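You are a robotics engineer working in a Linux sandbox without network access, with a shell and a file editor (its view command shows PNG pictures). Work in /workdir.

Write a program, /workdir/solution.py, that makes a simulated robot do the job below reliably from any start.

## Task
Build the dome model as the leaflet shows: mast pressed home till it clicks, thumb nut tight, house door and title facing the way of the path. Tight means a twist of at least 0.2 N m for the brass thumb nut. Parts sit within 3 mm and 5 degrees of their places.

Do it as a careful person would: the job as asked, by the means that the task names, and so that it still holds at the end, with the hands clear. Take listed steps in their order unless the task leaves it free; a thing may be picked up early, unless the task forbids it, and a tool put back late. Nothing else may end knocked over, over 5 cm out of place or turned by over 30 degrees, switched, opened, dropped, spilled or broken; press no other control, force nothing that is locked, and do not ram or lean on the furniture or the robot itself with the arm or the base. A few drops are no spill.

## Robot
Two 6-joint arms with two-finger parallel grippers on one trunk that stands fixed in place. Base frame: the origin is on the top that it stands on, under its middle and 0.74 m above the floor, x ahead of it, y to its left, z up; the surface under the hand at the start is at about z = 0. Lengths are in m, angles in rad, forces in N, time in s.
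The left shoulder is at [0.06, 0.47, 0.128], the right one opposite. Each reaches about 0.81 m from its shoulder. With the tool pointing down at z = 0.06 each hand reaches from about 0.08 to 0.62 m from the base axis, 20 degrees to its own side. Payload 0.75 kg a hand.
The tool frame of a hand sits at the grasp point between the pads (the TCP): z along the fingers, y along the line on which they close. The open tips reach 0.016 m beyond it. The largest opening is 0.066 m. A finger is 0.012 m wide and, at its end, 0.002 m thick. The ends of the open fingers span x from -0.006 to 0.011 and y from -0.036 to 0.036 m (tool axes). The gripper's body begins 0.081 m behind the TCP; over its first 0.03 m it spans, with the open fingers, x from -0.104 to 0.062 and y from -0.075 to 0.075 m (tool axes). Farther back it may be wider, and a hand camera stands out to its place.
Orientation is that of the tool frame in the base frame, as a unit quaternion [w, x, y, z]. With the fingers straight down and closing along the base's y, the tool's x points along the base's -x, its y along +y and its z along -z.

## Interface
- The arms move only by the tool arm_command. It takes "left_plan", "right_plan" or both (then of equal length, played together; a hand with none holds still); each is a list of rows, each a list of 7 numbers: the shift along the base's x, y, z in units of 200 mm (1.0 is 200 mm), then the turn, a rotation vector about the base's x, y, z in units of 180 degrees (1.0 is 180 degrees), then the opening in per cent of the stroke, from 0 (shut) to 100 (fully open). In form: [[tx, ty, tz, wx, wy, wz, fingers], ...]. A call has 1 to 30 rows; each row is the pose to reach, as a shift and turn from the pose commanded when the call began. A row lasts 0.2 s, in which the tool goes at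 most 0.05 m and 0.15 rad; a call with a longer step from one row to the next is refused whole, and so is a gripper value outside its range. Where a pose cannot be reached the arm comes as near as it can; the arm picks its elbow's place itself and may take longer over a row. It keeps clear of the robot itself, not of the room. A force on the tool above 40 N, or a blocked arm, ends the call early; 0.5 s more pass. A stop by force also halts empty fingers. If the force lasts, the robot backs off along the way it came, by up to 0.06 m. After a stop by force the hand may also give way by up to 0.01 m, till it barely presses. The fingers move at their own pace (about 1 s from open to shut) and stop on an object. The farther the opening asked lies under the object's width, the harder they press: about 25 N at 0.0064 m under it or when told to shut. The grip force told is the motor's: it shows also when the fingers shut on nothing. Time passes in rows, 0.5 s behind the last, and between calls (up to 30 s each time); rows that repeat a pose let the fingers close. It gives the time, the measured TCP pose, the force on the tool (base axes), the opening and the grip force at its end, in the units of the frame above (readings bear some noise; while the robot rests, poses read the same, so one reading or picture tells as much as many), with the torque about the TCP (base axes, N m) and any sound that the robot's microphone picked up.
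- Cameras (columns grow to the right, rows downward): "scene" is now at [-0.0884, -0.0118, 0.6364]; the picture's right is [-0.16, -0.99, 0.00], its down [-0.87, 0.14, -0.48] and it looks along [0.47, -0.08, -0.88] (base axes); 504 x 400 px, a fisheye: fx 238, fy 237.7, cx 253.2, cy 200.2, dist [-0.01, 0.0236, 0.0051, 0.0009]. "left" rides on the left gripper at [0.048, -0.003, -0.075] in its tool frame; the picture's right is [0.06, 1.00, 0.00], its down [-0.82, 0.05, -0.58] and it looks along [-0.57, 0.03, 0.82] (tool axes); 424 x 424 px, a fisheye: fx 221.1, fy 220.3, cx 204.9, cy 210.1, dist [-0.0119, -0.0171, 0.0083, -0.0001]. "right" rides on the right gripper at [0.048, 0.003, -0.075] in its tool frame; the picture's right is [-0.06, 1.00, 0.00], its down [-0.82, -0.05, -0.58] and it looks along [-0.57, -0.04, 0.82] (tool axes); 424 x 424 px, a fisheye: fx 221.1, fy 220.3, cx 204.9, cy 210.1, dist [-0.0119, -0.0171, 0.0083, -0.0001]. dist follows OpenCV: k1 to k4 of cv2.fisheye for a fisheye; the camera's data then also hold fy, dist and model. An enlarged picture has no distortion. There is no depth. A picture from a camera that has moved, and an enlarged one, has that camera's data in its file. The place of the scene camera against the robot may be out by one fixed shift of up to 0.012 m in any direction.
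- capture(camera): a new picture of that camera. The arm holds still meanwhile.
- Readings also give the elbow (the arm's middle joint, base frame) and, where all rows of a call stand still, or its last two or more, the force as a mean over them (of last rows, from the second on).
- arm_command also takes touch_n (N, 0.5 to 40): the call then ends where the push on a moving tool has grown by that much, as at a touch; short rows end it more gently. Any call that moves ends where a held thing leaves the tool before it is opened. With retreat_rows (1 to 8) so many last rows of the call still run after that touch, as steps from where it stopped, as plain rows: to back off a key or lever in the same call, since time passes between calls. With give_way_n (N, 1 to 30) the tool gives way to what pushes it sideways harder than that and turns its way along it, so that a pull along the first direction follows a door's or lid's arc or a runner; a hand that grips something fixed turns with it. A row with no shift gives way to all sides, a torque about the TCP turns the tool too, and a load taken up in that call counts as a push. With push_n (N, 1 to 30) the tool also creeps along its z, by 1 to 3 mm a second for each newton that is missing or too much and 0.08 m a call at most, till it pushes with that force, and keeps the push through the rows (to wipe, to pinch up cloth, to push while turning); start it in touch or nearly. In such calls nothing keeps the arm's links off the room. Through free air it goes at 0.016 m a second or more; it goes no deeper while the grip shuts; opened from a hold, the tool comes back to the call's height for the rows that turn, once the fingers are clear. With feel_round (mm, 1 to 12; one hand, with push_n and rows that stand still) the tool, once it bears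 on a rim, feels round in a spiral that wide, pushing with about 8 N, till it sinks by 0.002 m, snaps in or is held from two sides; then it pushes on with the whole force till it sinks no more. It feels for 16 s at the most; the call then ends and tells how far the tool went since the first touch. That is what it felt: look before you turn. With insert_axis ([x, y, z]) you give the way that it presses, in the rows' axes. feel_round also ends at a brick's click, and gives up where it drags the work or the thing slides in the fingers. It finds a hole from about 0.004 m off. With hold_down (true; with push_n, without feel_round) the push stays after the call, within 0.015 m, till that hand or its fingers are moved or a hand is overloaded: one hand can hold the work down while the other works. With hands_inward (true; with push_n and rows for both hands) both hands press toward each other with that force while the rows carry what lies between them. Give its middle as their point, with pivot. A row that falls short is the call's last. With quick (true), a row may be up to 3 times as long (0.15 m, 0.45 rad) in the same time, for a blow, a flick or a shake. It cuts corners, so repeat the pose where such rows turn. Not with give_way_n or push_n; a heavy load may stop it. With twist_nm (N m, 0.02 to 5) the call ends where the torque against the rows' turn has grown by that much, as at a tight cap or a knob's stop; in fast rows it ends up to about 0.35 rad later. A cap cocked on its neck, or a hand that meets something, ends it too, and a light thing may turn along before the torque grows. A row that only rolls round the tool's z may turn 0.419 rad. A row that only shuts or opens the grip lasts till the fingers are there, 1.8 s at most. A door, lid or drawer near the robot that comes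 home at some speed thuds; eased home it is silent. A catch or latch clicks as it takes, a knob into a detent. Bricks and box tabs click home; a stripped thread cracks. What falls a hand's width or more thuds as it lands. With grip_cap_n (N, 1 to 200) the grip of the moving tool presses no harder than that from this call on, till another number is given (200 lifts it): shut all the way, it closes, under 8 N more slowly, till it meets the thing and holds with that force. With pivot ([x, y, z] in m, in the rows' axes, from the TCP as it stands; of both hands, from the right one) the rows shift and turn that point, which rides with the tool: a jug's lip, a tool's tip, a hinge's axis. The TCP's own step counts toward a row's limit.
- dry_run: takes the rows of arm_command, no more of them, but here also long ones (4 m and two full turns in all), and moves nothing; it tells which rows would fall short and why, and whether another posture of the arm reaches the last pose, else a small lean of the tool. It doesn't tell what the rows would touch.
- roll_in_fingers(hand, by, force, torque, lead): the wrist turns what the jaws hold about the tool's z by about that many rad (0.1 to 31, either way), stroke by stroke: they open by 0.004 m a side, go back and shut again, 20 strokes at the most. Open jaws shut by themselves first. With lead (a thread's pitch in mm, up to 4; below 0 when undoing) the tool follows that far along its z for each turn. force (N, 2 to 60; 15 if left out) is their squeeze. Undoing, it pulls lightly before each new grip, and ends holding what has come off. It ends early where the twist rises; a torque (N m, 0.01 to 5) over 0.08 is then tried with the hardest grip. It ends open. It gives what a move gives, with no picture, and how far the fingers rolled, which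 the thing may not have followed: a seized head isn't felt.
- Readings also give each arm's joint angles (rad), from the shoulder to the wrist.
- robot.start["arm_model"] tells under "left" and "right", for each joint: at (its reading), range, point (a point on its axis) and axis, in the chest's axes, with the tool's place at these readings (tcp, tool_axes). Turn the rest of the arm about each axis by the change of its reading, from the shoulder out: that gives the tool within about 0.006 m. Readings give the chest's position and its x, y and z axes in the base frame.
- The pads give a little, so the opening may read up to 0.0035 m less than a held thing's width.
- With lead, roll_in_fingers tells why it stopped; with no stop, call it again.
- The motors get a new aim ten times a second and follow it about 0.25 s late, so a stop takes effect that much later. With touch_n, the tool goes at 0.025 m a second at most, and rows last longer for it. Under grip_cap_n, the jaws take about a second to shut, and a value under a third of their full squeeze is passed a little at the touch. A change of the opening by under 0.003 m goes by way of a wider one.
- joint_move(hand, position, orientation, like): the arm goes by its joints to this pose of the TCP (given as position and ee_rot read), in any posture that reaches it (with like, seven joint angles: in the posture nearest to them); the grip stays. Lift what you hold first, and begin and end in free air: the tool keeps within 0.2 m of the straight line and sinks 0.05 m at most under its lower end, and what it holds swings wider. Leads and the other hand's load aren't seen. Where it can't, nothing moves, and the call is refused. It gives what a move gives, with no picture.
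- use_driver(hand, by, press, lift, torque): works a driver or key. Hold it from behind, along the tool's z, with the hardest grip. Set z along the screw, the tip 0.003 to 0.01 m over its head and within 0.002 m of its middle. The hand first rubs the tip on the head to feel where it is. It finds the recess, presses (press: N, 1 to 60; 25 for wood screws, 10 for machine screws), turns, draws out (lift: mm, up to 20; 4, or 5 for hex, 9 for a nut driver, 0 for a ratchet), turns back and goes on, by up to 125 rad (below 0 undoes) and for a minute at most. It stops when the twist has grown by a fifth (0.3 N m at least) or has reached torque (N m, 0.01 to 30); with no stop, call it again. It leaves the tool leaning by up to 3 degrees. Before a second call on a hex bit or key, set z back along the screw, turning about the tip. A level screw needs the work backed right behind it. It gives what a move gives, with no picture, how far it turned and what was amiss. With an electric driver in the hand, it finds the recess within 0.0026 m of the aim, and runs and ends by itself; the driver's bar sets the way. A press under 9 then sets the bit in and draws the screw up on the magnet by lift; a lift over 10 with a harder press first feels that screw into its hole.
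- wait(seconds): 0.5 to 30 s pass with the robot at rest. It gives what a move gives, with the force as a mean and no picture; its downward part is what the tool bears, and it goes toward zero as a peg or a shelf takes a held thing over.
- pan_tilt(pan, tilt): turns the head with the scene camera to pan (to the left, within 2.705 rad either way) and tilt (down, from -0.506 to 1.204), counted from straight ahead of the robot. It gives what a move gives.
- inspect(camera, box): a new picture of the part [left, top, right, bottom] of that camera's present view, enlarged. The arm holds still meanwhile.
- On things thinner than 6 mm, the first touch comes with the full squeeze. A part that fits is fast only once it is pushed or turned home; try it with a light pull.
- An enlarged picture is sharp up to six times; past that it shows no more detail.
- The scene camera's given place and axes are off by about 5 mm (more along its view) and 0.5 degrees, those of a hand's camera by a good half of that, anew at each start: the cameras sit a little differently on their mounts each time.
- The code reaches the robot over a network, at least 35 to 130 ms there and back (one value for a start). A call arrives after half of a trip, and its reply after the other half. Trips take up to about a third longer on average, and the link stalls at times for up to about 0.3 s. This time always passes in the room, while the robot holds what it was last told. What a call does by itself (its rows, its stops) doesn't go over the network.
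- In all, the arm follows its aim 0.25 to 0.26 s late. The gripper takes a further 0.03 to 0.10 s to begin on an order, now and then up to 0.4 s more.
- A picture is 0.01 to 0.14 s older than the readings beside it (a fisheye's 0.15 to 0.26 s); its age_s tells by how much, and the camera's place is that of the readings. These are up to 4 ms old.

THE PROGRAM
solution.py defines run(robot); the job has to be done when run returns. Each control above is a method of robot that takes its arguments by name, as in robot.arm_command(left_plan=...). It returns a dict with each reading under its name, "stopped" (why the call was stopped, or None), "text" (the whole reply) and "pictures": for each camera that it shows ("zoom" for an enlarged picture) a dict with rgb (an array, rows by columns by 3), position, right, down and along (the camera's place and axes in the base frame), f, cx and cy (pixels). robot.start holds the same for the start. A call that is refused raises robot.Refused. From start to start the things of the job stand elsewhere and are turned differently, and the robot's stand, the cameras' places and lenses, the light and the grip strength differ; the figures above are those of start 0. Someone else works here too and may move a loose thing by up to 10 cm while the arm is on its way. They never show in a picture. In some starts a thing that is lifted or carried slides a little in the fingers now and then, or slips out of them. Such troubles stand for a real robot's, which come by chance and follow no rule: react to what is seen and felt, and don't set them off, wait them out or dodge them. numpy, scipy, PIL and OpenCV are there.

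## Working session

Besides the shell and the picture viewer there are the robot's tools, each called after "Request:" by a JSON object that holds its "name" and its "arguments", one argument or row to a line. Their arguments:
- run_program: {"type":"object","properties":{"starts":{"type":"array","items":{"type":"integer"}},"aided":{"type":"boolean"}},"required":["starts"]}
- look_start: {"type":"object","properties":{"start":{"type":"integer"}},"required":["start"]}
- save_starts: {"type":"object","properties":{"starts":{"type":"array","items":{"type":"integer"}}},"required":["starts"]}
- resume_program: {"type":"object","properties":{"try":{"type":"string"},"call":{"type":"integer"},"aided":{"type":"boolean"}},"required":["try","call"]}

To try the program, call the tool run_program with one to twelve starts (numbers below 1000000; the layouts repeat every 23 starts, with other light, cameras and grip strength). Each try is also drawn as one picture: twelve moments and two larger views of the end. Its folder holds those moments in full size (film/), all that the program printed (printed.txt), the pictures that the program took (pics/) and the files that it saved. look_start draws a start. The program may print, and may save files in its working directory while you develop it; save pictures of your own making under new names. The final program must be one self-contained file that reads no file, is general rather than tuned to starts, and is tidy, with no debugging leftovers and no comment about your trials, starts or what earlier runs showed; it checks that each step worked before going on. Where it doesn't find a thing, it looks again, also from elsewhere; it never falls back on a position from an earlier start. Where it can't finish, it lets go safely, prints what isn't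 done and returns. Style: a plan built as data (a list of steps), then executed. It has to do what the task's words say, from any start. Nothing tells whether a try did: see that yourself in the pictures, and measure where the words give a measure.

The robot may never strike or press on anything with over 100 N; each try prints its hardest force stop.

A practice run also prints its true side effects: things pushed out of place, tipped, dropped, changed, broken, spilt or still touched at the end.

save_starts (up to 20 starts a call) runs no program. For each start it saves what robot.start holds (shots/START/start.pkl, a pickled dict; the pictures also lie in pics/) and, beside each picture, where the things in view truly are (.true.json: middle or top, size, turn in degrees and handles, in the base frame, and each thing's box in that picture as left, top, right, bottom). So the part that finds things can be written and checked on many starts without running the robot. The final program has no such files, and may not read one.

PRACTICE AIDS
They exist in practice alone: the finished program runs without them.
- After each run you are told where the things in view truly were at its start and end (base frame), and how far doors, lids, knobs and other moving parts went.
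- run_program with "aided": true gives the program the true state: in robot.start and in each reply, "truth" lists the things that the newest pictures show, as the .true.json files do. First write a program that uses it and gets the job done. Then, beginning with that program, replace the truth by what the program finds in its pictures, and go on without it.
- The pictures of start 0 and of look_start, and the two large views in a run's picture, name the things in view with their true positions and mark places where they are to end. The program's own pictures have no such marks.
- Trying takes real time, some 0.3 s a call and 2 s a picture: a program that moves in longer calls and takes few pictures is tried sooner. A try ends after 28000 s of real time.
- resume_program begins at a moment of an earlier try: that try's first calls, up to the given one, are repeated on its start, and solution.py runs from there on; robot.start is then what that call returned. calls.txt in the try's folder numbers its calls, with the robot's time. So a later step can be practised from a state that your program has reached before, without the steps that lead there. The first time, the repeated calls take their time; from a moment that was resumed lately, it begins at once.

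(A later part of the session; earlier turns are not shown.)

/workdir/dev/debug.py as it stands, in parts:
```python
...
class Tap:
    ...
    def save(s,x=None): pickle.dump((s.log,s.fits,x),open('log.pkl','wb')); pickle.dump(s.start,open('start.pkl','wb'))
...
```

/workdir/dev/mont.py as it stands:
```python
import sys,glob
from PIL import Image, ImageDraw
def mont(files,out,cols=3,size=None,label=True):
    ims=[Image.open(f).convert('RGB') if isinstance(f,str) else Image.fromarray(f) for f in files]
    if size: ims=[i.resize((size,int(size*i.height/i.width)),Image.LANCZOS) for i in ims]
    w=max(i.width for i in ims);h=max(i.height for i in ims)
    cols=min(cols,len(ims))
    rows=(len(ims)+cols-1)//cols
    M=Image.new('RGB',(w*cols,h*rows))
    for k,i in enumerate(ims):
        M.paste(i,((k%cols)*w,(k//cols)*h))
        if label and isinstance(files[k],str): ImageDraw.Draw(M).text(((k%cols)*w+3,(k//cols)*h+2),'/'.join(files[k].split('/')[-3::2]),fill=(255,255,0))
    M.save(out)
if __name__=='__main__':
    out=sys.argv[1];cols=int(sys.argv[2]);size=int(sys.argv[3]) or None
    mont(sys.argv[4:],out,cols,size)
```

```bash
cd /workdir; cat src/20_shapes.py src/30_fit.py src/35_find.py
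```

```text
# ---------------------------------------------------------------- shapes (all sizes in mm)

PAINT = {
    "table": (118, 121, 119), "lawn": (98, 122, 66), "sand": (196, 183, 150), "pine": (228, 186, 125),
    "orange": (236, 126, 58), "grey": (122, 122, 124), "ply": (205, 155, 92), "burnt": (128, 88, 62),
    "walnut": (132, 78, 50), "steel": (235, 235, 232), "white": (225, 224, 212), "brass": (100, 75, 28),
    "teal": (50, 122, 117), "yellow": (190, 160, 40), "roof": (180, 96, 70), "dark": (34, 34, 36),
    "navy": (50, 54, 84), "green": (66, 130, 68), "red": (190, 62, 48), "black": (30, 29, 27),
    "knurl": (150, 112, 40),
}


class Shape:
    """A surface of flat convex faces, each a pair of corner points and paint."""

    def __init__(self, faces):
        tris, paints, found = [], [], {}
        for corners, paint in faces:
            corners = np.asarray(corners, float) * MM
            normal = unit(np.cross(corners, np.roll(corners, -1, 0)).sum(0))
            for i in range(1, len(corners) - 1):
                tris.append(corners[[0, i, i + 1]])
                paints.append(PAINT[paint])
            for a, b in zip(corners, np.roll(corners, -1, 0)):
                key = frozenset((tuple(np.round(a, 7)), tuple(np.round(b, 7))))
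                if len(key) == 2:
                    found.setdefault(key, (a, b, []))[2].append((corners.mean(0), normal, paint))
        self.tris, self.paints = np.array(tris), np.array(paints, float)
        edges = list(found.values())
        self.ends = np.array([(a, b) for a, b, _ in edges])
        self.wings = np.array([(f[0][0], f[-1][0]) for _, _, f in edges])
        self.sharp = np.array([len(f) != 2 or f[0][2] != f[1][2] or abs(f[0][1] @ f[1][1]) < 0.87
                               for _, _, f in edges])
        self.points = np.unique(np.round(self.tris.reshape(-1, 3), 5), axis=0)

    @functools.cache
    def cloud(self, spacing=3 * MM):
        """Points all over the surface, about that far apart."""
        points = []
        for a, b, c in self.tris:
            steps = [np.linspace(0, 1, int(length / spacing * 1.5) + 2) for length in (max(norm(b - a), norm(c - a)), norm(c - b))]
            s, t = (grid.reshape(-1, 1) for grid in np.meshgrid(*steps))
            points.append(a + s * (b - a + t * (c - b)))
        points = np.concatenate([self.points, *points])
        return points[np.unique(np.round(points / spacing), axis=0, return_index=True)[1]]


def rectangle(width, depth, z):
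    return np.array([(-1, -1, 0), (1, -1, 0), (1, 1, 0), (-1, 1, 0)]) * (width / 2, depth / 2, 0) + (0, 0, z)


def circle(radius, z, sides=32):
    a = np.arange(sides) * 2 * np.pi / sides
    return np.c_[radius * np.cos(a), radius * np.sin(a), np.full(sides, z)]


def loft(rings, paint, capped=True):
    """The faces that join a row of rings; paint is one name, or one for each band."""
    paints = [paint] * (len(rings) - 1) if isinstance(paint, str) else paint
    faces = [(rings[0], paints[0]), (rings[-1], paints[-1])] if capped else []
    for low, high, band in zip(rings, rings[1:], paints):
        faces += [([low[i - 1], low[i], high[i], high[i - 1]], band) for i in range(len(low))]
    return faces


def block(width, depth, low, high, paint):
    return loft([rectangle(width, depth, low), rectangle(width, depth, high)], paint)


def tube(outer, inner, low, high, paint, sides=32, bore=None):
    rings = [circle(r, z, sides) for r, z in ((outer, low), (outer, high), (inner, high), (inner, low), (outer, low))]
    return loft(rings, [paint, paint, bore or paint, paint], capped=False)


def slab(width, depth, low, high, bevel, paint):
    """A block whose upper and lower edges are bevelled."""
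    sizes = ((bevel, low), (0, low + bevel), (0, high - bevel), (bevel, high))
    return loft([rectangle(width - 2 * e, depth - 2 * e, z) for e, z in sizes], paint)


def pocket(width, depth, wall, height, flare, lead, paint):
    """Four walls round a rectangular hole whose mouth widens by flare over the depth lead."""
    sizes = ((wall, 0), (wall, height), (flare, height), (0, height - lead), (0, 0))
    return loft([rectangle(width + 2 * e, depth + 2 * e, z) for e, z in sizes], paint, capped=False)


def put(faces, x=0.0, y=0.0, z=0.0, yaw=0.0):
    T = shift(x, y, z) @ turn_z(yaw * DEG)
    return [(apply(T, corners), paint) for corners, paint in faces]


# ---------------------------------------------------------------- fitting shapes to pictures

class Body:
    """A rigid thing with a pose in the frame of its parent (none: the world, whose z = 0 is the table)."""

    def __init__(self, name, shape=None, T=None, parent=None):
        self.name, self.shape, self.parent = name, shape, parent
        self.T = np.eye(4) if T is None else T

    @property
    def world(self):
        return self.T if self.parent is None else self.parent.world @ self.T

    @property
    def at(self):
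        return self.world[:3, 3]

    def chain(self):
        return [self] + (self.parent.chain() if self.parent else [])

    def attach(self, parent, world=None):
        world = self.world if world is None else world
        self.parent, self.T = parent, inv(parent.world) @ world if parent else world


class View:
    """A picture with its lens; eye is the body that stands for the camera."""

    def __init__(self, picture, eye):
        self.rgb, self.eye = np.ascontiguousarray(picture["rgb"]), eye
        self.focal = np.array([picture["f"], picture.get("fy", picture["f"])], float)
        self.centre = np.array([picture["cx"], picture["cy"]], float)
        self.dist = picture.get("dist")
        self.size = np.array(self.rgb.shape[1::-1])
        self.smooth = cv2.GaussianBlur(self.rgb.astype(np.float32), (0, 0), 0.7)

    def _bend(self, angle):
        return 1 + sum(k * angle ** (2 * i + 2) for i, k in enumerate(self.dist))

    def project(self, points):
        """Pixels of points that are given in the camera's axes."""
        if self.dist is None:
            return points[..., :2] / np.maximum(points[..., 2:], 1e-4) * self.focal + self.centre
        off = np.maximum(np.linalg.norm(points[..., :2], axis=-1, keepdims=True), 1e-9)
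        angle = np.minimum(np.arctan2(off, points[..., 2:]), 1.4)
        return points[..., :2] / off * angle * self._bend(angle) * self.focal + self.centre

    def rays(self, pixels):
        flat = (np.asarray(pixels, float) - self.centre) / self.focal
        if self.dist is None:
            return unit(np.concatenate([flat, np.ones_like(flat[..., :1])], -1))
        angle = off = np.linalg.norm(flat, axis=-1, keepdims=True)
        for _ in range(6):
            angle = off / self._bend(np.minimum(angle, 1.4))
        return np.concatenate([unit(flat) * np.sin(angle), np.cos(angle)], -1)

    def pixels(self, points):
        return self.project(apply(inv(self.eye.world), points))

    def on_level(self, pixels, z):
        """Where the rays of these pixels meet the level z of the world."""
        T = self.eye.world
        rays = self.rays(pixels) @ T[:3, :3].T
        return T[:3, 3] + rays * (z - T[2, 3]) / np.minimum(rays[..., 2:], -1e-3)

    def inside(self, pixels, margin=3):
        ok = ((pixels > margin) & (pixels < self.size - 1 - margin)).all(-1)
        return ok & (np.linalg.norm((pixels - self.centre) / self.focal, axis=-1) < (1.0 if self.dist is not None else 1.7))

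    def colours(self, pixels):
        grid = np.asarray(pixels, np.float32).reshape(len(pixels), -1, 2)
        taken = cv2.remap(self.smooth, grid, None, cv2.INTER_LINEAR, borderMode=cv2.BORDER_REPLICATE)
        return taken.reshape(*np.shape(pixels)[:-1], 3)


def first_hits(tris, rays):
    """For each ray from the origin, the distance to the nearest triangle and its index (-1: none)."""
    sides = np.cross(np.roll(tris, -1, 1), np.roll(tris, -2, 1))
    volume = (tris[:, 0] * sides[:, 0]).sum(1)
    usable = (np.abs(volume) > 1e-16) & (tris[..., 2] > 0).any(1)
    sides /= np.where(usable, volume, 1)[:, None, None]
    flat = tris[..., :2] / np.maximum(tris[..., 2:], 1e-6)
    low, high = flat.min(1), flat.max(1)
    spots = rays[:, :2] / np.maximum(rays[:, 2:], 1e-6)
    nearness, index = np.zeros(len(rays)), np.full(len(rays), -1)
    splits = max(1, int(np.sqrt(len(rays) / 120)))
    for strip in np.array_split(np.argsort(spots[:, 0]), splits):
        for tile in np.array_split(strip[np.argsort(spots[strip, 1])], splits):
            near = np.flatnonzero(usable & (high >= spots[tile].min(0)).all(1) & (low <= spots[tile].max(0)).all(1))
            if len(near):
                a, b, c = (sides[near, i] @ rays[tile].T for i in range(3))
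                hit = (a + b + c) * ((a >= 0) & (b >= 0) & (c >= 0))
                nearness[tile] = hit.max(0)
                index[tile] = np.where(nearness[tile] > 0, near[hit.argmax(0)], -1)
    return 1 / np.maximum(nearness, 1e-3), index


def tone(rgb):
    """Log brightness and two log colour ratios: steps in these do not depend on exposure or colour cast."""
    r, g, b = np.moveaxis(np.log(np.maximum(rgb, 0) + 10.0), -1, 0)
    return np.stack([(r + g + b) / 3, r - g, (r + g) / 2 - b], -1)


class Outline:
    """Points on the edges of some bodies that a view should show, with the step in tone across each."""

    def __init__(self, view, bodies, scene, most=450):
        self.view, self.bodies = view, bodies
        to_eye = inv(view.eye.world)
        found = [self._candidates(body, to_eye @ body.world, most) for body in bodies]
        self.owner = np.concatenate([np.full(len(f[0]), i) for i, f in enumerate(found)])
        self.local, self.along, self.edge = (np.concatenate(x) for x in zip(*found))
        self.step = np.zeros((len(self.owner), 3))
        if not len(self.owner):
            return
        scene = [body for body in dict.fromkeys([*bodies, *scene]) if body is not view.eye.parent]
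        tris = np.concatenate([apply(to_eye @ body.world, body.shape.tris) for body in scene])
        paints = np.concatenate([body.shape.paints for body in scene])
        normals = unit(np.cross(tris[:, 1] - tris[:, 0], tris[:, 2] - tris[:, 0]))
        normals *= -np.sign((normals * tris[:, 0]).sum(1, keepdims=True))
        lit = paints * (0.48 + 0.52 * np.clip(normals @ to_eye[:3, 2], -0.3, 1))[:, None]
        tones = tone(np.vstack([lit, PAINT["table"]]))
        points, pixels, across = self.place()
        rays = np.concatenate([unit(points), view.rays(pixels - 1.5 * across), view.rays(pixels + 1.5 * across)])
        depth, index = (x.reshape(3, -1) for x in first_hits(tris, rays))
        self.step = tones[index[2]] - tones[index[1]]
        same = (np.abs(self.step).sum(1) < 0.01) & (np.abs((normals[index[1]] * normals[index[2]]).sum(1)) > 0.9)
        finger = (paints[index[1:]] == PAINT["black"]).all(-1) & (index[1:] >= 0)
        own = np.array([(body.shape.paints[0] == PAINT["black"]).all() for body in bodies])[self.owner]
        keep = (depth[0] > np.linalg.norm(points, axis=1) - 0.6 * MM) & ~same & (own | ~finger.any(0))
        for name in ("owner", "local", "along", "edge", "step"):
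            setattr(self, name, getattr(self, name)[keep])

    def _candidates(self, body, T, most):
        shape, view = body.shape, self.view
        ends, wings = apply(T, shape.ends), apply(T, shape.wings)
        side = np.einsum("ej,ewj->ew", np.cross(ends[:, 0], ends[:, 1]), wings)
        drawn = np.flatnonzero((shape.sharp | (side[:, 0] * side[:, 1] > 0)) & (ends[..., 2] > 0.01).any(1))
        lengths = np.arccos(np.clip((unit(ends[drawn, 0]) * unit(ends[drawn, 1])).sum(1), -1, 1)) * view.focal[0]
        marks = np.cumsum(lengths)
        spots = np.arange(1.5, marks[-1] if len(marks) else 0, 3.0)
        which = np.searchsorted(marks, spots)
        part, edge = 1 - (marks[which] - spots) / lengths[which], drawn[which]
        along = shape.ends[edge, 1] - shape.ends[edge, 0]
        local = shape.ends[edge, 0] + part[:, None] * along
        points = apply(T, local)
        seen = np.flatnonzero(view.inside(view.project(points)) & (points[:, 2] > 0.02))
        seen = seen[::len(seen) // (2 * most) + 1]
        return local[seen], unit(along[seen]), np.c_[edge, part][seen]

    def place(self):
        """The points in the camera's axes, their pixels, and the picture's direction across each edge."""
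        to_eye = inv(self.view.eye.world)
        T = np.array([to_eye @ body.world for body in self.bodies])[self.owner]
        points = np.einsum("nij,nj->ni", T[:, :3, :3], self.local) + T[:, :3, 3]
        pixels = self.view.project(points)
        along = unit(self.view.project(points + 1e-5 * np.einsum("nij,nj->ni", T[:, :3, :3], self.along)) - pixels)
        return points, pixels, along[:, ::-1] * (-1, 1)

    def search(self, pixels, across, reach, choices=4):
        """The likeliest edges in the picture across each point: their offsets in pixels and their merits."""
        steps = np.arange(-reach - 3, reach + 4)
        lines = pixels[:, None] + steps[:, None] * across[:, None]
        beside = across[:, None, ::-1] * (1, -1)
        colours = sum(self.view.colours(lines + k * beside) for k in (-1.2, 0, 1.2)) / 3
        slope = np.linalg.norm(colours[:, 3:-1] - colours[:, 1:-3], axis=2)
        before, here, after = slope[:, :-2], slope[:, 1:-1], slope[:, 2:]
        tones = tone(colours)
        seen, step = (tones[:, 5:-1] + tones[:, 6:] - tones[:, 1:-5] - tones[:, :-6]) / 2, self.step[:, None]
        colour = np.linalg.norm(step[..., 1:], axis=2, keepdims=True)
        loose = 0.3 * colour + 0.2 * np.abs(seen[..., :1])
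        slack = np.concatenate([0.35 + 0.4 * np.abs(step[..., :1]) + 0 * loose, 0.12 + loose, 0.15 + loose], 2)
        merit = np.exp(-0.5 * (((seen - 0.9 * step) / slack) ** 2).sum(2))
        merit *= np.clip((np.linalg.norm(seen, axis=2) - 0.06) / 0.15, 0, 1) * np.clip((here - 3) / 8, 0, 1)
        merit *= (here >= before) & (here > after) & self.view.inside(lines[:, 3:-3], 1)
        offsets = steps[3:-3] + np.clip(0.5 * (before - after) / np.minimum(before - 2 * here + after, -1e-6), -0.5, 0.5)
        best = np.argsort(-merit, axis=1)[:, :choices]
        return np.take_along_axis(offsets, best, 1), np.take_along_axis(merit, best, 1)

    def slopes(self, points, pixels, across, free):
        """How far each point moves across its edge, in pixels, for small moves of the free bodies."""
        eye = self.view.eye.world
        push = np.stack([((self.view.project(points + 1e-6 * e) - pixels) * across).sum(1) for e in np.eye(3)], 1)
        push, places = push @ eye[:3, :3].T / 1e-6, apply(eye, points)
        columns = []
        for body in free:
            sign = np.array([body in b.chain() for b in self.bodies], float)[self.owner] - (body in self.view.eye.chain())
            T = body.world
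            columns.append(sign[:, None] * np.c_[push @ T[:3, :3], np.cross(places - T[:3, 3], push) @ T[:3, :3]])
        return np.concatenate(columns, 1)


class Fit:
    """Moves the free bodies until the edges of the wanted ones lie on those in the pictures.

    free gives the covariance of each body's present pose, in its own axes; scene lists what else may hide an edge.
    """

    def __init__(self, views, wanted, free, scene=(), reaches=(24, 8, 4), tries=6):
        self.free, self.rng = list(free), np.random.default_rng(0)
        self.scale = block_diag(*(np.linalg.cholesky(free[body]) for body in self.free))
        first = [body.T.copy() for body in self.free]
        for stage, reach in enumerate(reaches):
            if stage < 2:
                self.outlines = [o for o in (Outline(v, wanted, scene) for v in views) if len(o.owner)]
            if not self.outlines:
                self.hit, self.owner, self.cov, self.score = np.zeros(0), np.zeros(0), self.scale @ self.scale.T, 0.0
                break
            moved = np.concatenate([six_of(inv(T) @ body.T) for T, body in zip(first, self.free)])
            change = self.scale @ self._solve(reach, np.linalg.solve(self.scale, moved), tries if stage == 0 else 1)
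            for body, six in zip(self.free, change.reshape(-1, 6)):
                body.T = body.T @ nudge(six)
        self.wanted = list(wanted)

    def _solve(self, reach, moved, tries):
        rows = []
        for outline in self.outlines:
            points, pixels, across = outline.place()
            rows.append((outline.slopes(points, pixels, across, self.free) @ self.scale,
                         *outline.search(pixels, across, reach), outline.owner))
        J, offsets, merits, self.owner = (np.concatenate(x) for x in zip(*rows))
        best = None
        for attempt in range(tries):
            x = np.zeros(len(moved))
            widths = np.geomspace(max(reach * 0.5, 1.0), 0.7, 9 if reach > 5 else 4)
            if attempt:
                x = self.rng.normal(size=len(x))
                x *= min(1.0, 0.45 * reach / max(np.sqrt(np.mean((J @ x) ** 2)), 1e-9))
                widths = np.geomspace(max(reach * 0.25, 1.0), 0.7, 9)
            for width in widths:
                weights = merits * np.exp(-0.5 * ((offsets - (J @ x)[:, None]) / width) ** 2)
                weights /= weights.sum(1, keepdims=True) + 0.06
                trust = 0.15 / (width ** 2 + 0.5)
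                info = trust * (J.T * weights.sum(1)) @ J + np.eye(len(x))
                x = np.linalg.solve(info, trust * J.T @ (weights * offsets).sum(1) - moved)
            near = (merits * np.exp(-0.5 * ((offsets - (J @ x)[:, None]) / 1.2) ** 2)).max(1)
            score = np.log1p(near / 0.1).sum() - 2 * ((x + moved) ** 2).sum()
            if best is None or score > best[0]:
                best = score, x, info, near
        self.score, x, info, near = best
        self.hit = near > 0.06
        self.cov = self.scale @ np.linalg.solve(info, self.scale.T)
        return x

    def support(self, body):
        """The share of the body's visible edges that the pictures bear out."""
        hits = self.hit[self.owner == self.wanted.index(body)]
        return float(hits.sum() / (len(hits) + 8))

    def doubt(self, body):
        """The covariance that is left of a free body's pose."""
        i = 6 * self.free.index(body)
        return self.cov[i:i + 6, i:i + 6]


# ---------------------------------------------------------------- searching pictures by colour

TABLE_GRID = np.stack(np.meshgrid(np.arange(-0.06, 0.74, 0.0025), np.arange(-0.66, 0.66, 0.0025), indexing="ij"), -1)
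SHADES = {PAINT["brass"]: (-0.45, 0.5), PAINT["knurl"]: (-0.8, 0.3), PAINT["walnut"]: (-0.8, 0.0), PAINT["white"]: (-0.2, 0.15)}


def on_table(z):
    return np.dstack([TABLE_GRID, np.full(TABLE_GRID.shape[:2], z)])


def white_balance(view):
    """The factors that give the table, the commonest thing in view, its known colour."""
    pixels = view.pixels(on_table(0.0)[30:230:3, 30:-30:3])
    colours = view.colours(pixels)[view.inside(pixels)]
    tones = tone(colours)
    centre = np.median(tones, axis=0)
    for width in (0.3, 0.15, 0.1):
        near = np.linalg.norm((tones - centre) * (0.3, 1, 1), axis=1) < width
        centre = np.median(tones[near], axis=0)
    return np.array(PAINT["table"]) / np.median(colours[near], axis=0)


def likeness(tones, paint):
    """How well these tones agree with a paint, lit or in shade: 0 to 1."""
    own = tone(np.array(paint, float))
    off = tones - own
    off[..., 0] -= np.clip(off[..., 0], *SHADES.get(tuple(paint), (-0.3, 0.15)))
    hue = unit(own[1:])
    off[..., 1:] -= 0.6 * (off[..., 1:] @ hue)[..., None] * hue * min(1.0, norm(own[1:]) / 0.4)
    return np.exp(-0.5 * ((off / (0.16, *[0.06 + 0.06 * norm(own[1:])] * 2)) ** 2).sum(-1))


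def exposure(whole, close):
    """How much brighter the whole view shows what is in an enlarged picture from the same camera."""
    pixels = np.stack(np.meshgrid(*(np.linspace(0.1, 0.9, 20) * size for size in close.size)), -1)
    return np.median((whole.colours(whole.project(close.rays(pixels))) + 1) / (close.colours(pixels) + 1))


def steps_in(tones):
    """The steps in tone along the rows and columns of a picture, weak ones made nearly as large as strong ones."""
    steps = np.dstack(np.gradient(tones, axis=(0, 1)))
    return (steps / (np.linalg.norm(steps, axis=2, keepdims=True) + 0.06)).astype(np.float32)


class Search:
    """Looks for a thing, with what stands in it, in one view; covers are triangles that hide it."""

    def __init__(self, view, balance, group, covers):
        self.view, self.balance, self.kind = view, balance, group[0].kind
        self.tris = np.concatenate([apply(inv(group[0].world) @ member.world, member.shape.tris) for member in group])
        self.paints = np.concatenate([member.shape.paints for member in group])
        covers = apply(inv(view.eye.world), covers)
        self.covered = np.zeros(view.size[::-1], np.uint8)
        for corners in view.project(covers[(unit(covers)[..., 2] > 0.4).all(1)]):
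            cv2.fillConvexPoly(self.covered, np.round(corners).astype(np.int32), 1)

    def _sample(self, pixels):
        """The tones at these pixels, and whether each is open to view."""
        column, row = np.moveaxis(np.clip(np.round(pixels), 0, self.view.size - 1).astype(int), -1, 0)
        return tone(self.view.colours(pixels) * self.balance), self.view.inside(pixels, 0) & (self.covered[row, column] == 0)

    def _points_in(self, key, count=50):
        tris, rng = self.tris[(self.paints == PAINT[key]).all(1)], np.random.default_rng(0)
        areas = np.linalg.norm(np.cross(tris[:, 1] - tris[:, 0], tris[:, 2] - tris[:, 0]), axis=1)
        return (rng.dirichlet((1, 1, 1), count)[:, None] @ rng.choice(tris, count, p=areas / areas.sum()))[:, 0]

    def spots(self, count):
        """Places where the thing's key colours show as its shape would put them, best first."""
        kind, size = self.kind, max(1, int(self.kind.radius / 0.06))
        pitch, points = 0.0025 * size, {key: self._points_in(key) for key in kind.keys}

        @functools.cache
        def level(key, centimetres):
            tones, clear = self._sample(self.view.pixels(on_table(centimetres / 100 + 0.004)[::size, ::size]))
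            return (likeness(tones, PAINT[key]) * clear).astype(np.float32)

        def share(key, T):
            cells = np.round(apply(T, points[key]) / (pitch, pitch, 0.01)).astype(int)
            return sum(np.roll(level(key, z), (-x, -y), (0, 1)) for x, y, z in cells) / len(cells)

        poses = [turn_z(yaw) @ rest for rest in kind.rests for yaw in kind.yaws(rest, 30 / size)]
        heat = functools.reduce(np.maximum, (sum(np.sqrt(share(key, T)) for key in kind.keys) ** 2 for T in poses))
        width = max(0.4 * kind.radius, 0.01) / pitch
        heat -= 0.8 * cv2.GaussianBlur(heat, (0, 0), 2 * width)
        peaks = (heat == cv2.dilate(heat, np.ones((2 * int(width) + 1,) * 2))) & (heat > 0.01)
        places = on_table(apply(kind.rests[0], kind.middle)[2])[::size, ::size]
        return places[peaks][np.argsort(-heat[peaks])[:count]]

    def guesses(self, spot, level, cells=64, slide=16):
        """For each way of resting on the level near the spot: poses with how well they match, best first."""
        view, kind = self.view, self.kind
        to_eye, pixel = inv(view.eye.world), view.pixels(spot)
        pitch = 2.3 * kind.radius / norm(apply(to_eye, spot)) * view.focal[0] / cells
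        steps = (np.arange(cells + 2 * slide) - (cells + 2 * slide - 1) / 2) * pitch
        grid = pixel + np.stack(np.meshgrid(steps, steps), -1)
        rays = view.rays(grid[slide:-slide, slide:-slide]).reshape(-1, 3)
        tones, clear = self._sample(grid)
        paints, painted = np.unique(self.paints, axis=0, return_inverse=True)
        likes = [np.where(clear, likeness(tones, paint), 0.25).astype(np.float32) for paint in paints]
        seen = steps_in(tones) * clear[..., None]
        for rest in kind.rests:
            height, found = level + apply(rest, kind.middle)[2], []
            for yaw in kind.yaws(rest, 6 if kind.radius > 0.1 else 12):
                T = shift(*view.on_level(pixel, height)[:2], level) @ turn_z(yaw) @ rest
                index = first_hits(apply(to_eye @ T, self.tris), rays)[1].reshape(cells, cells)
                drawn = steps_in(tone(np.vstack([self.paints, PAINT["table"]]))[index])
                score = sum(cv2.matchTemplate(seen[..., i], drawn[..., i], cv2.TM_CCORR) for i in range(6))
                score *= 0.7 / ((drawn ** 2).sum() + 1)
                masks = [((painted.ravel()[index] == i) & (index >= 0)).astype(np.float32) for i in range(len(likes))]
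                weights = np.array([mask.sum() for mask in masks]) ** 0.8 + 1e-6
                for like, mask, weight in zip(likes, masks, 0.5 * weights / weights.sum()):
                    score += float(weight) * cv2.matchTemplate(like, mask / max(mask.sum(), 1), cv2.TM_CCORR)
                _, best, _, place = cv2.minMaxLoc(score)
                T[:3, 3] += view.on_level(pixel + (np.array(place) - slide) * pitch, height) - view.on_level(pixel, height)
                found.append((best, T))
            yield sorted(found, key=FIRST, reverse=True)
```

```bash
cd /workdir; cat dev/t6.py dev/tr.py dev/an19.py dev/ed.py; ls runs | tail; ls shots | wc -l
```

```text
from kit import *
class Fake:
    def __init__(s,st): s.start=st
def world(s):
    b=Builder(Fake(shot(s))); T=truth(s); th=b.things
    def P(t,k): return shift(*t['centre'])@turn_z(t['yaw']*DEG)@turn_y(t['tilt']*DEG)@shift(*-k.middle)
    g=lambda n:[t for t in T if t['name']==n]
    t=g('site board')[0]; b.board.T=shift(*t['centre'][:2],.02)@turn_z(t['yaw']*DEG)
    ribs=g('plywood rib'); c=np.mean([t['centre'] for t in ribs],0); th['rack'].T=shift(c[0],c[1],.009)@turn_z(ribs[0]['yaw']*DEG)@mm(41.5)
    t=g('title plate')[0]; th['holder'].T=shift(*t['centre'][:2],.009)@turn_z(t['yaw']*DEG)@mm(0,60)
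    th['leaflet'].T=shift(.53,0,0); th['ring'].T=shift(.42,-.3,0); th['nut'].T=shift(.25,-.33,0)
    for n,k in (('house','model house'),('hub','crown hub'),('disc','clamp disc'),('red tree','red model tree')): th[n].T=P(g(k)[0],th[n].kind)
    for i,t in enumerate((g('green model tree')*2)[:2]): th[f'green tree {i+1}'].T=P(t,GREEN_TREE)@mm(0,0,0)
    for x in th.values(): x.known=True
    return b
def barred(arm,poses):
    out=[]
    for T in poses:
        t,k=(apply(T,x) for x in hand_clouds(.04)); r=lambda P,c:np.linalg.norm((P-c)[:,:2],axis=1).min()
        out.append(bool(r(t,arm.link.shoulder)<.105 or r(k[k[:,2]<.25],arm.link.shoulder)<.09 if (k[:,2]<.25).any() else 0) or r(k,0)<.03)
    barred.n+=1; return out
Arm.barred=barred
if __name__=='__main__':
  import kit; last=[]
  kit.trace=lambda *a:last.append(a)
  for s in map(int,sys.argv[1:]):
    b=world(s); rig=b.rig; out=f'{s}:'
    for step in PLAN:
        t0=time.time(); n=step.part; part=b.things[n]; seat,*so=b.places_for(step); barred.n=0
        try:
            Route(rig,part,seat,so).next_leg(); a=last[-1]
            if a[2]>2.5 or len(a[3])>2: out+=f' {n.replace("green tree ","g").replace(" tree","")}:{a[2]:.1f}'+''.join(f'{x[1]}{x[3]}'+(('@%d '%x[0] if x[0]>=2+len(so) else '@s '))*(x[0]>1 and i%2) for i,x in enumerate(a[3]))
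        except Trouble as e: out+=f' !!{n}'
        part.parent,part.T=seat; out+=f'[{time.time()-t0:.0f}s]'*(time.time()-t0>8)+f'[{barred.n}q]'*(barred.n>60)
    print(out,flush=True)
"""tr.py RUN[:START] [from_call [to_call]] [-v]: condensed trace"""
import sys,re,glob
v='-v' in sys.argv; a=[x for x in sys.argv[1:] if x!='-v']; r,_,s=a[0].partition(':')
lo=int(a[1]) if len(a)>1 else 0; hi=int(a[2]) if len(a)>2 else 1e9
import numpy as np
def nums(x): return np.array(re.findall(r'-?\d+\.?\d*',x),float)
for d in sorted(glob.glob(f'/workdir/runs/{int(r):03d}_start{s or "*"}')):
  print('==',d.split('/')[-1]); n=0; out=''
  for l in open(d+'/trace.txt'):
    m=re.match(r'\[(\d+) (\d+)s\] +(.*)',l); t=m.group(3) if m else l.strip(); n=int(m.group(1)) if m else n
    if not lo<=n<=hi: continue
    t=re.sub(r' +',' ',t).replace('[ ','['); w=t.split(' ')[0]
    if v: print(n,t[:230]); continue
    if w in('line','creep'):
        x=nums(re.search(r'\[(.*?)\]',t).group(1)).reshape(-1,3); e=np.linalg.norm(x,axis=1).max()
        if w=='line': out+=f' L{e:.1f}'+'T'*t.endswith('T'); cr=[]
        else: cr.append((float(t.split()[1]),e)); out=re.sub(r' C\S*$','',out)+f' C{cr[0][0]:.0f}>{cr[-1][0]:.1f}/{max(c[1] for c in cr):.1f}'
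    elif w=='fit':
        sup=[float(x) for x in re.findall(r':(\d\.\d+)',t)]
        if 'MISSED' in t or min(sup[:1])<0.6: out+=f' F{n}'+('!' if 'MISSED' in t else '')+f'({sup[0]:.2f})'
    elif w=='find':
        if n>40 or float(t.split()[-1].split('/')[0])<0.6: out+=' {'+t.split('[')[0][5:]+t.split()[-1]+'}'
    elif w=='plan':
        p=re.findall(r"\((\d+), '(.)', \d+, (\d+)\)",t)
        if 'shut' not in out or 'check' in out or 'TROUBLE' in out: print(out); out=f'{n} '+t.split('[')[0][5:]+''.join(f'{b}{c}'+(f'@{a_} ' if i%2 and a_!='1' else '') for i,(a_,b,c) in enumerate(p))
    elif w=='shut': out+=' shut'+t.split()[-2]
    elif w=='near': pass
    elif w=='nut': x=nums(t); out+=f' N{x[2]:.1f}(h{np.hypot(*x[4:6]):.1f},{x[6]:.0f})'
    elif w=='wring': x=nums(t); out+=f' W{x[0]:.2f}:'+(','.join(f'{v:.0f}' for v in x[-9:]) if x[1:].max()>8 else f'{x[1:].max():.0f}')
    elif w in('lowered','check'):
        x=nums(re.findall(r'\[([^\[\]]*)\]',t)[-1]); out+=f' {w[:5]}({np.hypot(*x[:2]):.1f},z{x[2]:.1f},{np.linalg.norm(x[3:]):.1f}d)'
    elif w=='leg':
        x=nums(t); out+=f' G{np.linalg.norm(x[:3]):.0f}'*int(np.linalg.norm(x[:3])>20)
    else: out+=f' |{n} '+t[:200].replace('>> arm_command ','')
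  print(out)
from t6 import *
barred.n=0
for s in map(int,sys.argv[2:]):
    b=world(s); rig=b.rig
    for step in PLAN:
        part=b.things[step.part]; seat,*so=b.places_for(step)
        if step.part==sys.argv[1]: break
        part.parent,part.T=seat
    r=Route(rig,part,seat,so); G=grasps_of(part.kind); print('start',s,part.middle.round(3),round(heading(part.world[:,0])/DEG))
    rooms={t.name:Room([apply(t.world,t.shape.cloud())],False) for t in rig.known() if t is not part}; rooms['stand']=Room([rig.stand.shape.cloud(8*MM)],False)
    a=rig.arms[0]; out=[]
    for g in G:
        p=r.places[0]; H=world_of(p)@g.T; rise=r.rise(p); c=r.reach_costs(p,[(a,g)])[0][0,0]
        if H[2,2]>-.6: continue
        if c==np.inf:
            q=a.angles_for(H); why='J'+''.join(map(str,np.flatnonzero(~((q>JOINT_RANGE[:,0])&(q<JOINT_RANGE[:,1])))))
        else:
            d={k:min(R.round_hand(T,spare_for(g.width)) for T in (H,H@shift(z=-.03),shift(z=.02)@H)) for k,R in rooms.items()}; k=min(d,key=d.get)
            why=f'{k.replace("green tree ","g")}:{d[k]*1000:.0f}'+'B'*int(body_cost(a,H,rise)>9)+'L'*int(r.room.round(limb_cloud(a,a.angles_for(H)))<.0165)
        out.append(f'{round(g.width*1000)}z({H[0,2]:.1f},{H[1,2]:.1f}){why}')
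    print(' '.join(out))
def sub(f,a,b,n=1):
    f='/workdir/'+f; s=open(f).read(); assert s.count(a)>=1,(f,a); open(f,'w').write(s.replace(a,b) if n==0 else s.replace(a,b,n))
def between(f,a,b,new):
    """replaces from a up to (not including) b"""
    f='/workdir/'+f; s=open(f).read(); i=s.index(a); j=s.index(b,i+len(a)) if b else len(s); open(f,'w').write(s[:i]+new+s[j:])
019_start11
020_start0
020_start11
020_start13
020_start6
021_start11
022_start11
023_start6
024_start11
025_start11
23
```

```bash
cd /workdir/dev; cat kit.py | head -40; python an19.py title 4 22 8
```

```text
import sys,json,glob,pickle,time,os
sys.path.insert(0,'/workdir/dev')
for _f in sorted(glob.glob('/workdir/src/[0-9]*.py')): exec(compile(open(_f).read(),_f,'exec'))
exec(open('/workdir/dev/debug.py').read())
from PIL import Image
from mont import mont
np.set_printoptions(precision=2,suppress=True,linewidth=160)
def camT(p):
    R=np.array([p['right'],p['down'],p['along']],float).T; u,_,v=np.linalg.svd(R); return pose(u@v,p['position'])
def loadp(run,n,cam=None):
    f=glob.glob(f'/workdir/runs/{run:03d}_*/pics/{n:03d}_{cam or "*"}.png')[0]
    p=json.load(open(f[:-4]+'.json')); p['rgb']=np.array(Image.open(f).convert('RGB')); return p
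def load(run,n,cam=None,eye=None):
    p=loadp(run,n,cam); return View(p,eye or Body('eye',None,camT(p)))
def overlay(v,bodies,scene=(),k=2,crop=None):
    im=cv2.resize(v.rgb,None,fx=k,fy=k,interpolation=cv2.INTER_CUBIC)
    o=Outline(v,bodies,scene,most=3000)
    if len(o.owner):
        P,px,ac=o.place(); off,mer=o.search(px,ac,4)
        good=(mer*np.exp(-0.5*(off/1.2)**2)).max(1)>0.06
        for p,gd in zip(px,good):
            q=((p+0.5)*k-0.5); cv2.circle(im,(int(round(q[0]*8)),int(round(q[1]*8))),6,(0,255,255) if gd else (255,0,255),-1,cv2.LINE_AA,3)
    if crop: im=im[crop[1]*k:crop[3]*k,crop[0]*k:crop[2]*k]
    return im
def ortho(v,F,xr,yr,res,grid=10):
    xs=np.arange(xr[0],xr[1],res); ys=np.arange(yr[1],yr[0],-res)
    X,Y=np.meshgrid(xs,ys); uv=v.pixels(apply(F,np.c_[X.ravel(),Y.ravel(),np.zeros(X.size)]*MM)).astype(np.float32).reshape(*X.shape,2)
    im=cv2.remap(v.rgb,uv[...,0],uv[...,1],cv2.INTER_CUBIC); o=im.copy()
    gx=np.arange(np.ceil(xr[0]/grid),xr[1]/grid)*grid; gy=np.arange(np.ceil(yr[0]/grid),yr[1]/grid)*grid
    for x in gx: c=int(round((x-xr[0])/res)); cv2.line(o,(c,0),(c,len(ys)),(255,255,255),1)
    for y in gy: c=int(round((yr[1]-y)/res)); cv2.line(o,(0,c),(len(xs),c),(255,255,255),1)
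    im=cv2.addWeighted(im,0.8,o,0.2,0)
    for x in gx: cv2.putText(im,f'{x:.0f}',(int(round((x-xr[0])/res))-8,10),0,0.35,(255,255,0))
    for y in gy: cv2.putText(im,f'{y:.0f}',(0,int(round((yr[1]-y)/res))+3),0,0.35,(255,255,0))
    return im
def calibrate(views,builders,p,names,free,scene=(),rounds=((10,3),(6,1.5),(4,1),(3,0.7)),fixed=(),psig=3.0):
    """builders: {body: f(p)->faces}; refines p[names] and the free poses"""
    bodies=list(builders)+list(fixed); fr=list(free); first=[b.T.copy() for b in fr]; sig=np.concatenate([np.sqrt(np.diag(free[b])) for b in fr]); p0=dict(p)
    def mk(q):
        cache={}
start 4 [ 0.21  0.42  0.03] -89
4z(0.0,0.0)rack:-6B 4z(0.0,0.0)rack:1B 4z(-0.0,0.2)rack:-7B 4z(-0.0,0.2)rack:-5B 4z(0.0,-0.2)stand:3B 4z(0.0,-0.2)stand:3B 4z(-0.0,0.3)rack:-7B 4z(-0.0,0.3)rack:-6B 4z(0.0,-0.3)stand:2B 4z(0.0,-0.3)stand:4B 4z(-0.0,0.5)rack:-7 4z(-0.0,0.5)rack:-8 4z(0.0,-0.5)stand:2B 4z(0.0,-0.5)stand:3B 4z(-0.0,0.7)rack:-7 4z(-0.0,0.7)rack:-8 4z(0.0,-0.7)stand:-3B 4z(0.0,-0.7)stand:-5B 60z(0.0,0.0)rack:-8B 60z(0.0,0.0)rack:-6 60z(0.2,0.0)rack:-7B 60z(0.2,0.0)rack:-8B 60z(-0.2,-0.0)J5 60z(-0.2,-0.0)rack:-7 60z(0.3,0.0)J 60z(0.3,0.0)J 60z(-0.3,-0.0)J5 60z(-0.3,-0.0)rack:-8 60z(0.5,0.0)J2 60z(0.5,0.0)J2 60z(-0.5,-0.0)J5 60z(-0.5,-0.0)rack:-7 60z(0.7,0.0)J2 60z(0.7,0.0)J2 60z(-0.7,-0.0)J5 60z(-0.7,-0.0)rack:-7
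start 22 [ 0.15  0.34  0.03] -90
4z(0.0,0.0)rack:-6 4z(0.0,0.0)stand:1B 4z(-0.0,0.2)rack:-8 4z(-0.0,0.2)rack:-6B 4z(0.0,-0.2)rack:7B 4z(0.0,-0.2)stand:-5B 4z(-0.0,0.3)rack:-7 4z(-0.0,0.3)rack:-6B 4z(0.0,-0.3)J 4z(0.0,-0.3)J 4z(-0.0,0.5)rack:-7 4z(-0.0,0.5)rack:-8 4z(0.0,-0.5)J 4z(0.0,-0.5)J 4z(-0.0,0.7)rack:-7 4z(-0.0,0.7)J5 4z(0.0,-0.7)J2 4z(0.0,-0.7)J2 60z(0.0,0.0)rack:-6B 60z(0.0,0.0)rack:-5B 60z(0.2,0.0)rack:-6B 60z(0.2,0.0)rack:-7B 60z(-0.2,-0.0)rack:-6B 60z(-0.2,-0.0)rack:-6 60z(0.3,0.0)stand:-7B 60z(0.3,0.0)rack:-7B 60z(-0.3,-0.0)rack:-7 60z(-0.3,-0.0)rack:-7 60z(0.5,0.0)stand:-7B 60z(0.5,0.0)rack:-6B 60z(-0.5,-0.0)rack:-7 60z(-0.5,-0.0)rack:-7 60z(0.7,0.0)stand:-7B 60z(0.7,0.0)rack:-7B 60z(-0.7,-0.0)rack:-7 60z(-0.7,-0.0)rack:-7
start 8 [ 0.2   0.43  0.03] -90
4z(0.0,0.0)rack:-7B 4z(0.0,0.0)stand:-7B 4z(-0.0,0.2)rack:-7B 4z(-0.0,0.2)stand:-5B 4z(0.0,-0.2)stand:-7B 4z(0.0,-0.2)stand:-6B 4z(-0.0,0.3)rack:-7B 4z(-0.0,0.3)rack:-7B 4z(0.0,-0.3)stand:-7B 4z(0.0,-0.3)stand:-7B 4z(-0.0,0.5)rack:-7B 4z(-0.0,0.5)rack:-6B 4z(0.0,-0.5)stand:-6B 4z(0.0,-0.5)stand:-6B 4z(-0.0,0.7)rack:-7 4z(-0.0,0.7)rack:-8B 4z(0.0,-0.7)stand:-6B 4z(0.0,-0.7)stand:-6B 60z(0.0,0.0)stand:-7B 60z(0.0,0.0)rack:6B 60z(0.2,0.0)J 60z(0.2,0.0)J 60z(-0.2,-0.0)J5 60z(-0.2,-0.0)rack:5 60z(0.3,0.0)J 60z(0.3,0.0)J 60z(-0.3,-0.0)J5 60z(-0.3,-0.0)red tree:-3 60z(0.5,0.0)J2 60z(0.5,0.0)J2 60z(-0.5,-0.0)J5 60z(-0.5,-0.0)red tree:-7 60z(0.7,0.0)J2 60z(0.7,0.0)J2 60z(-0.7,-0.0)J5 60z(-0.7,-0.0)red tree:-7
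```

```bash
cd /workdir; ls shots/4 shots/4/pics; python -c "
from PIL import Image
ims=[Image.open(f'shots/{s}/pics/000_scene.png').convert('RGB') for s in (4,22,8,5)]
W=Image.new('RGB',(1008,800))
for i,m in enumerate(ims): W.paste(m,(504*(i%2),400*(i//2)))
W.save('v/a.png')"
```

```text
shots/4:
pics
start.pkl

shots/4/pics:
000_left.json
000_left.png
000_left.true.json
000_right.json
000_right.png
000_right.true.json
000_scene.json
000_scene.png
000_scene.true.json
```

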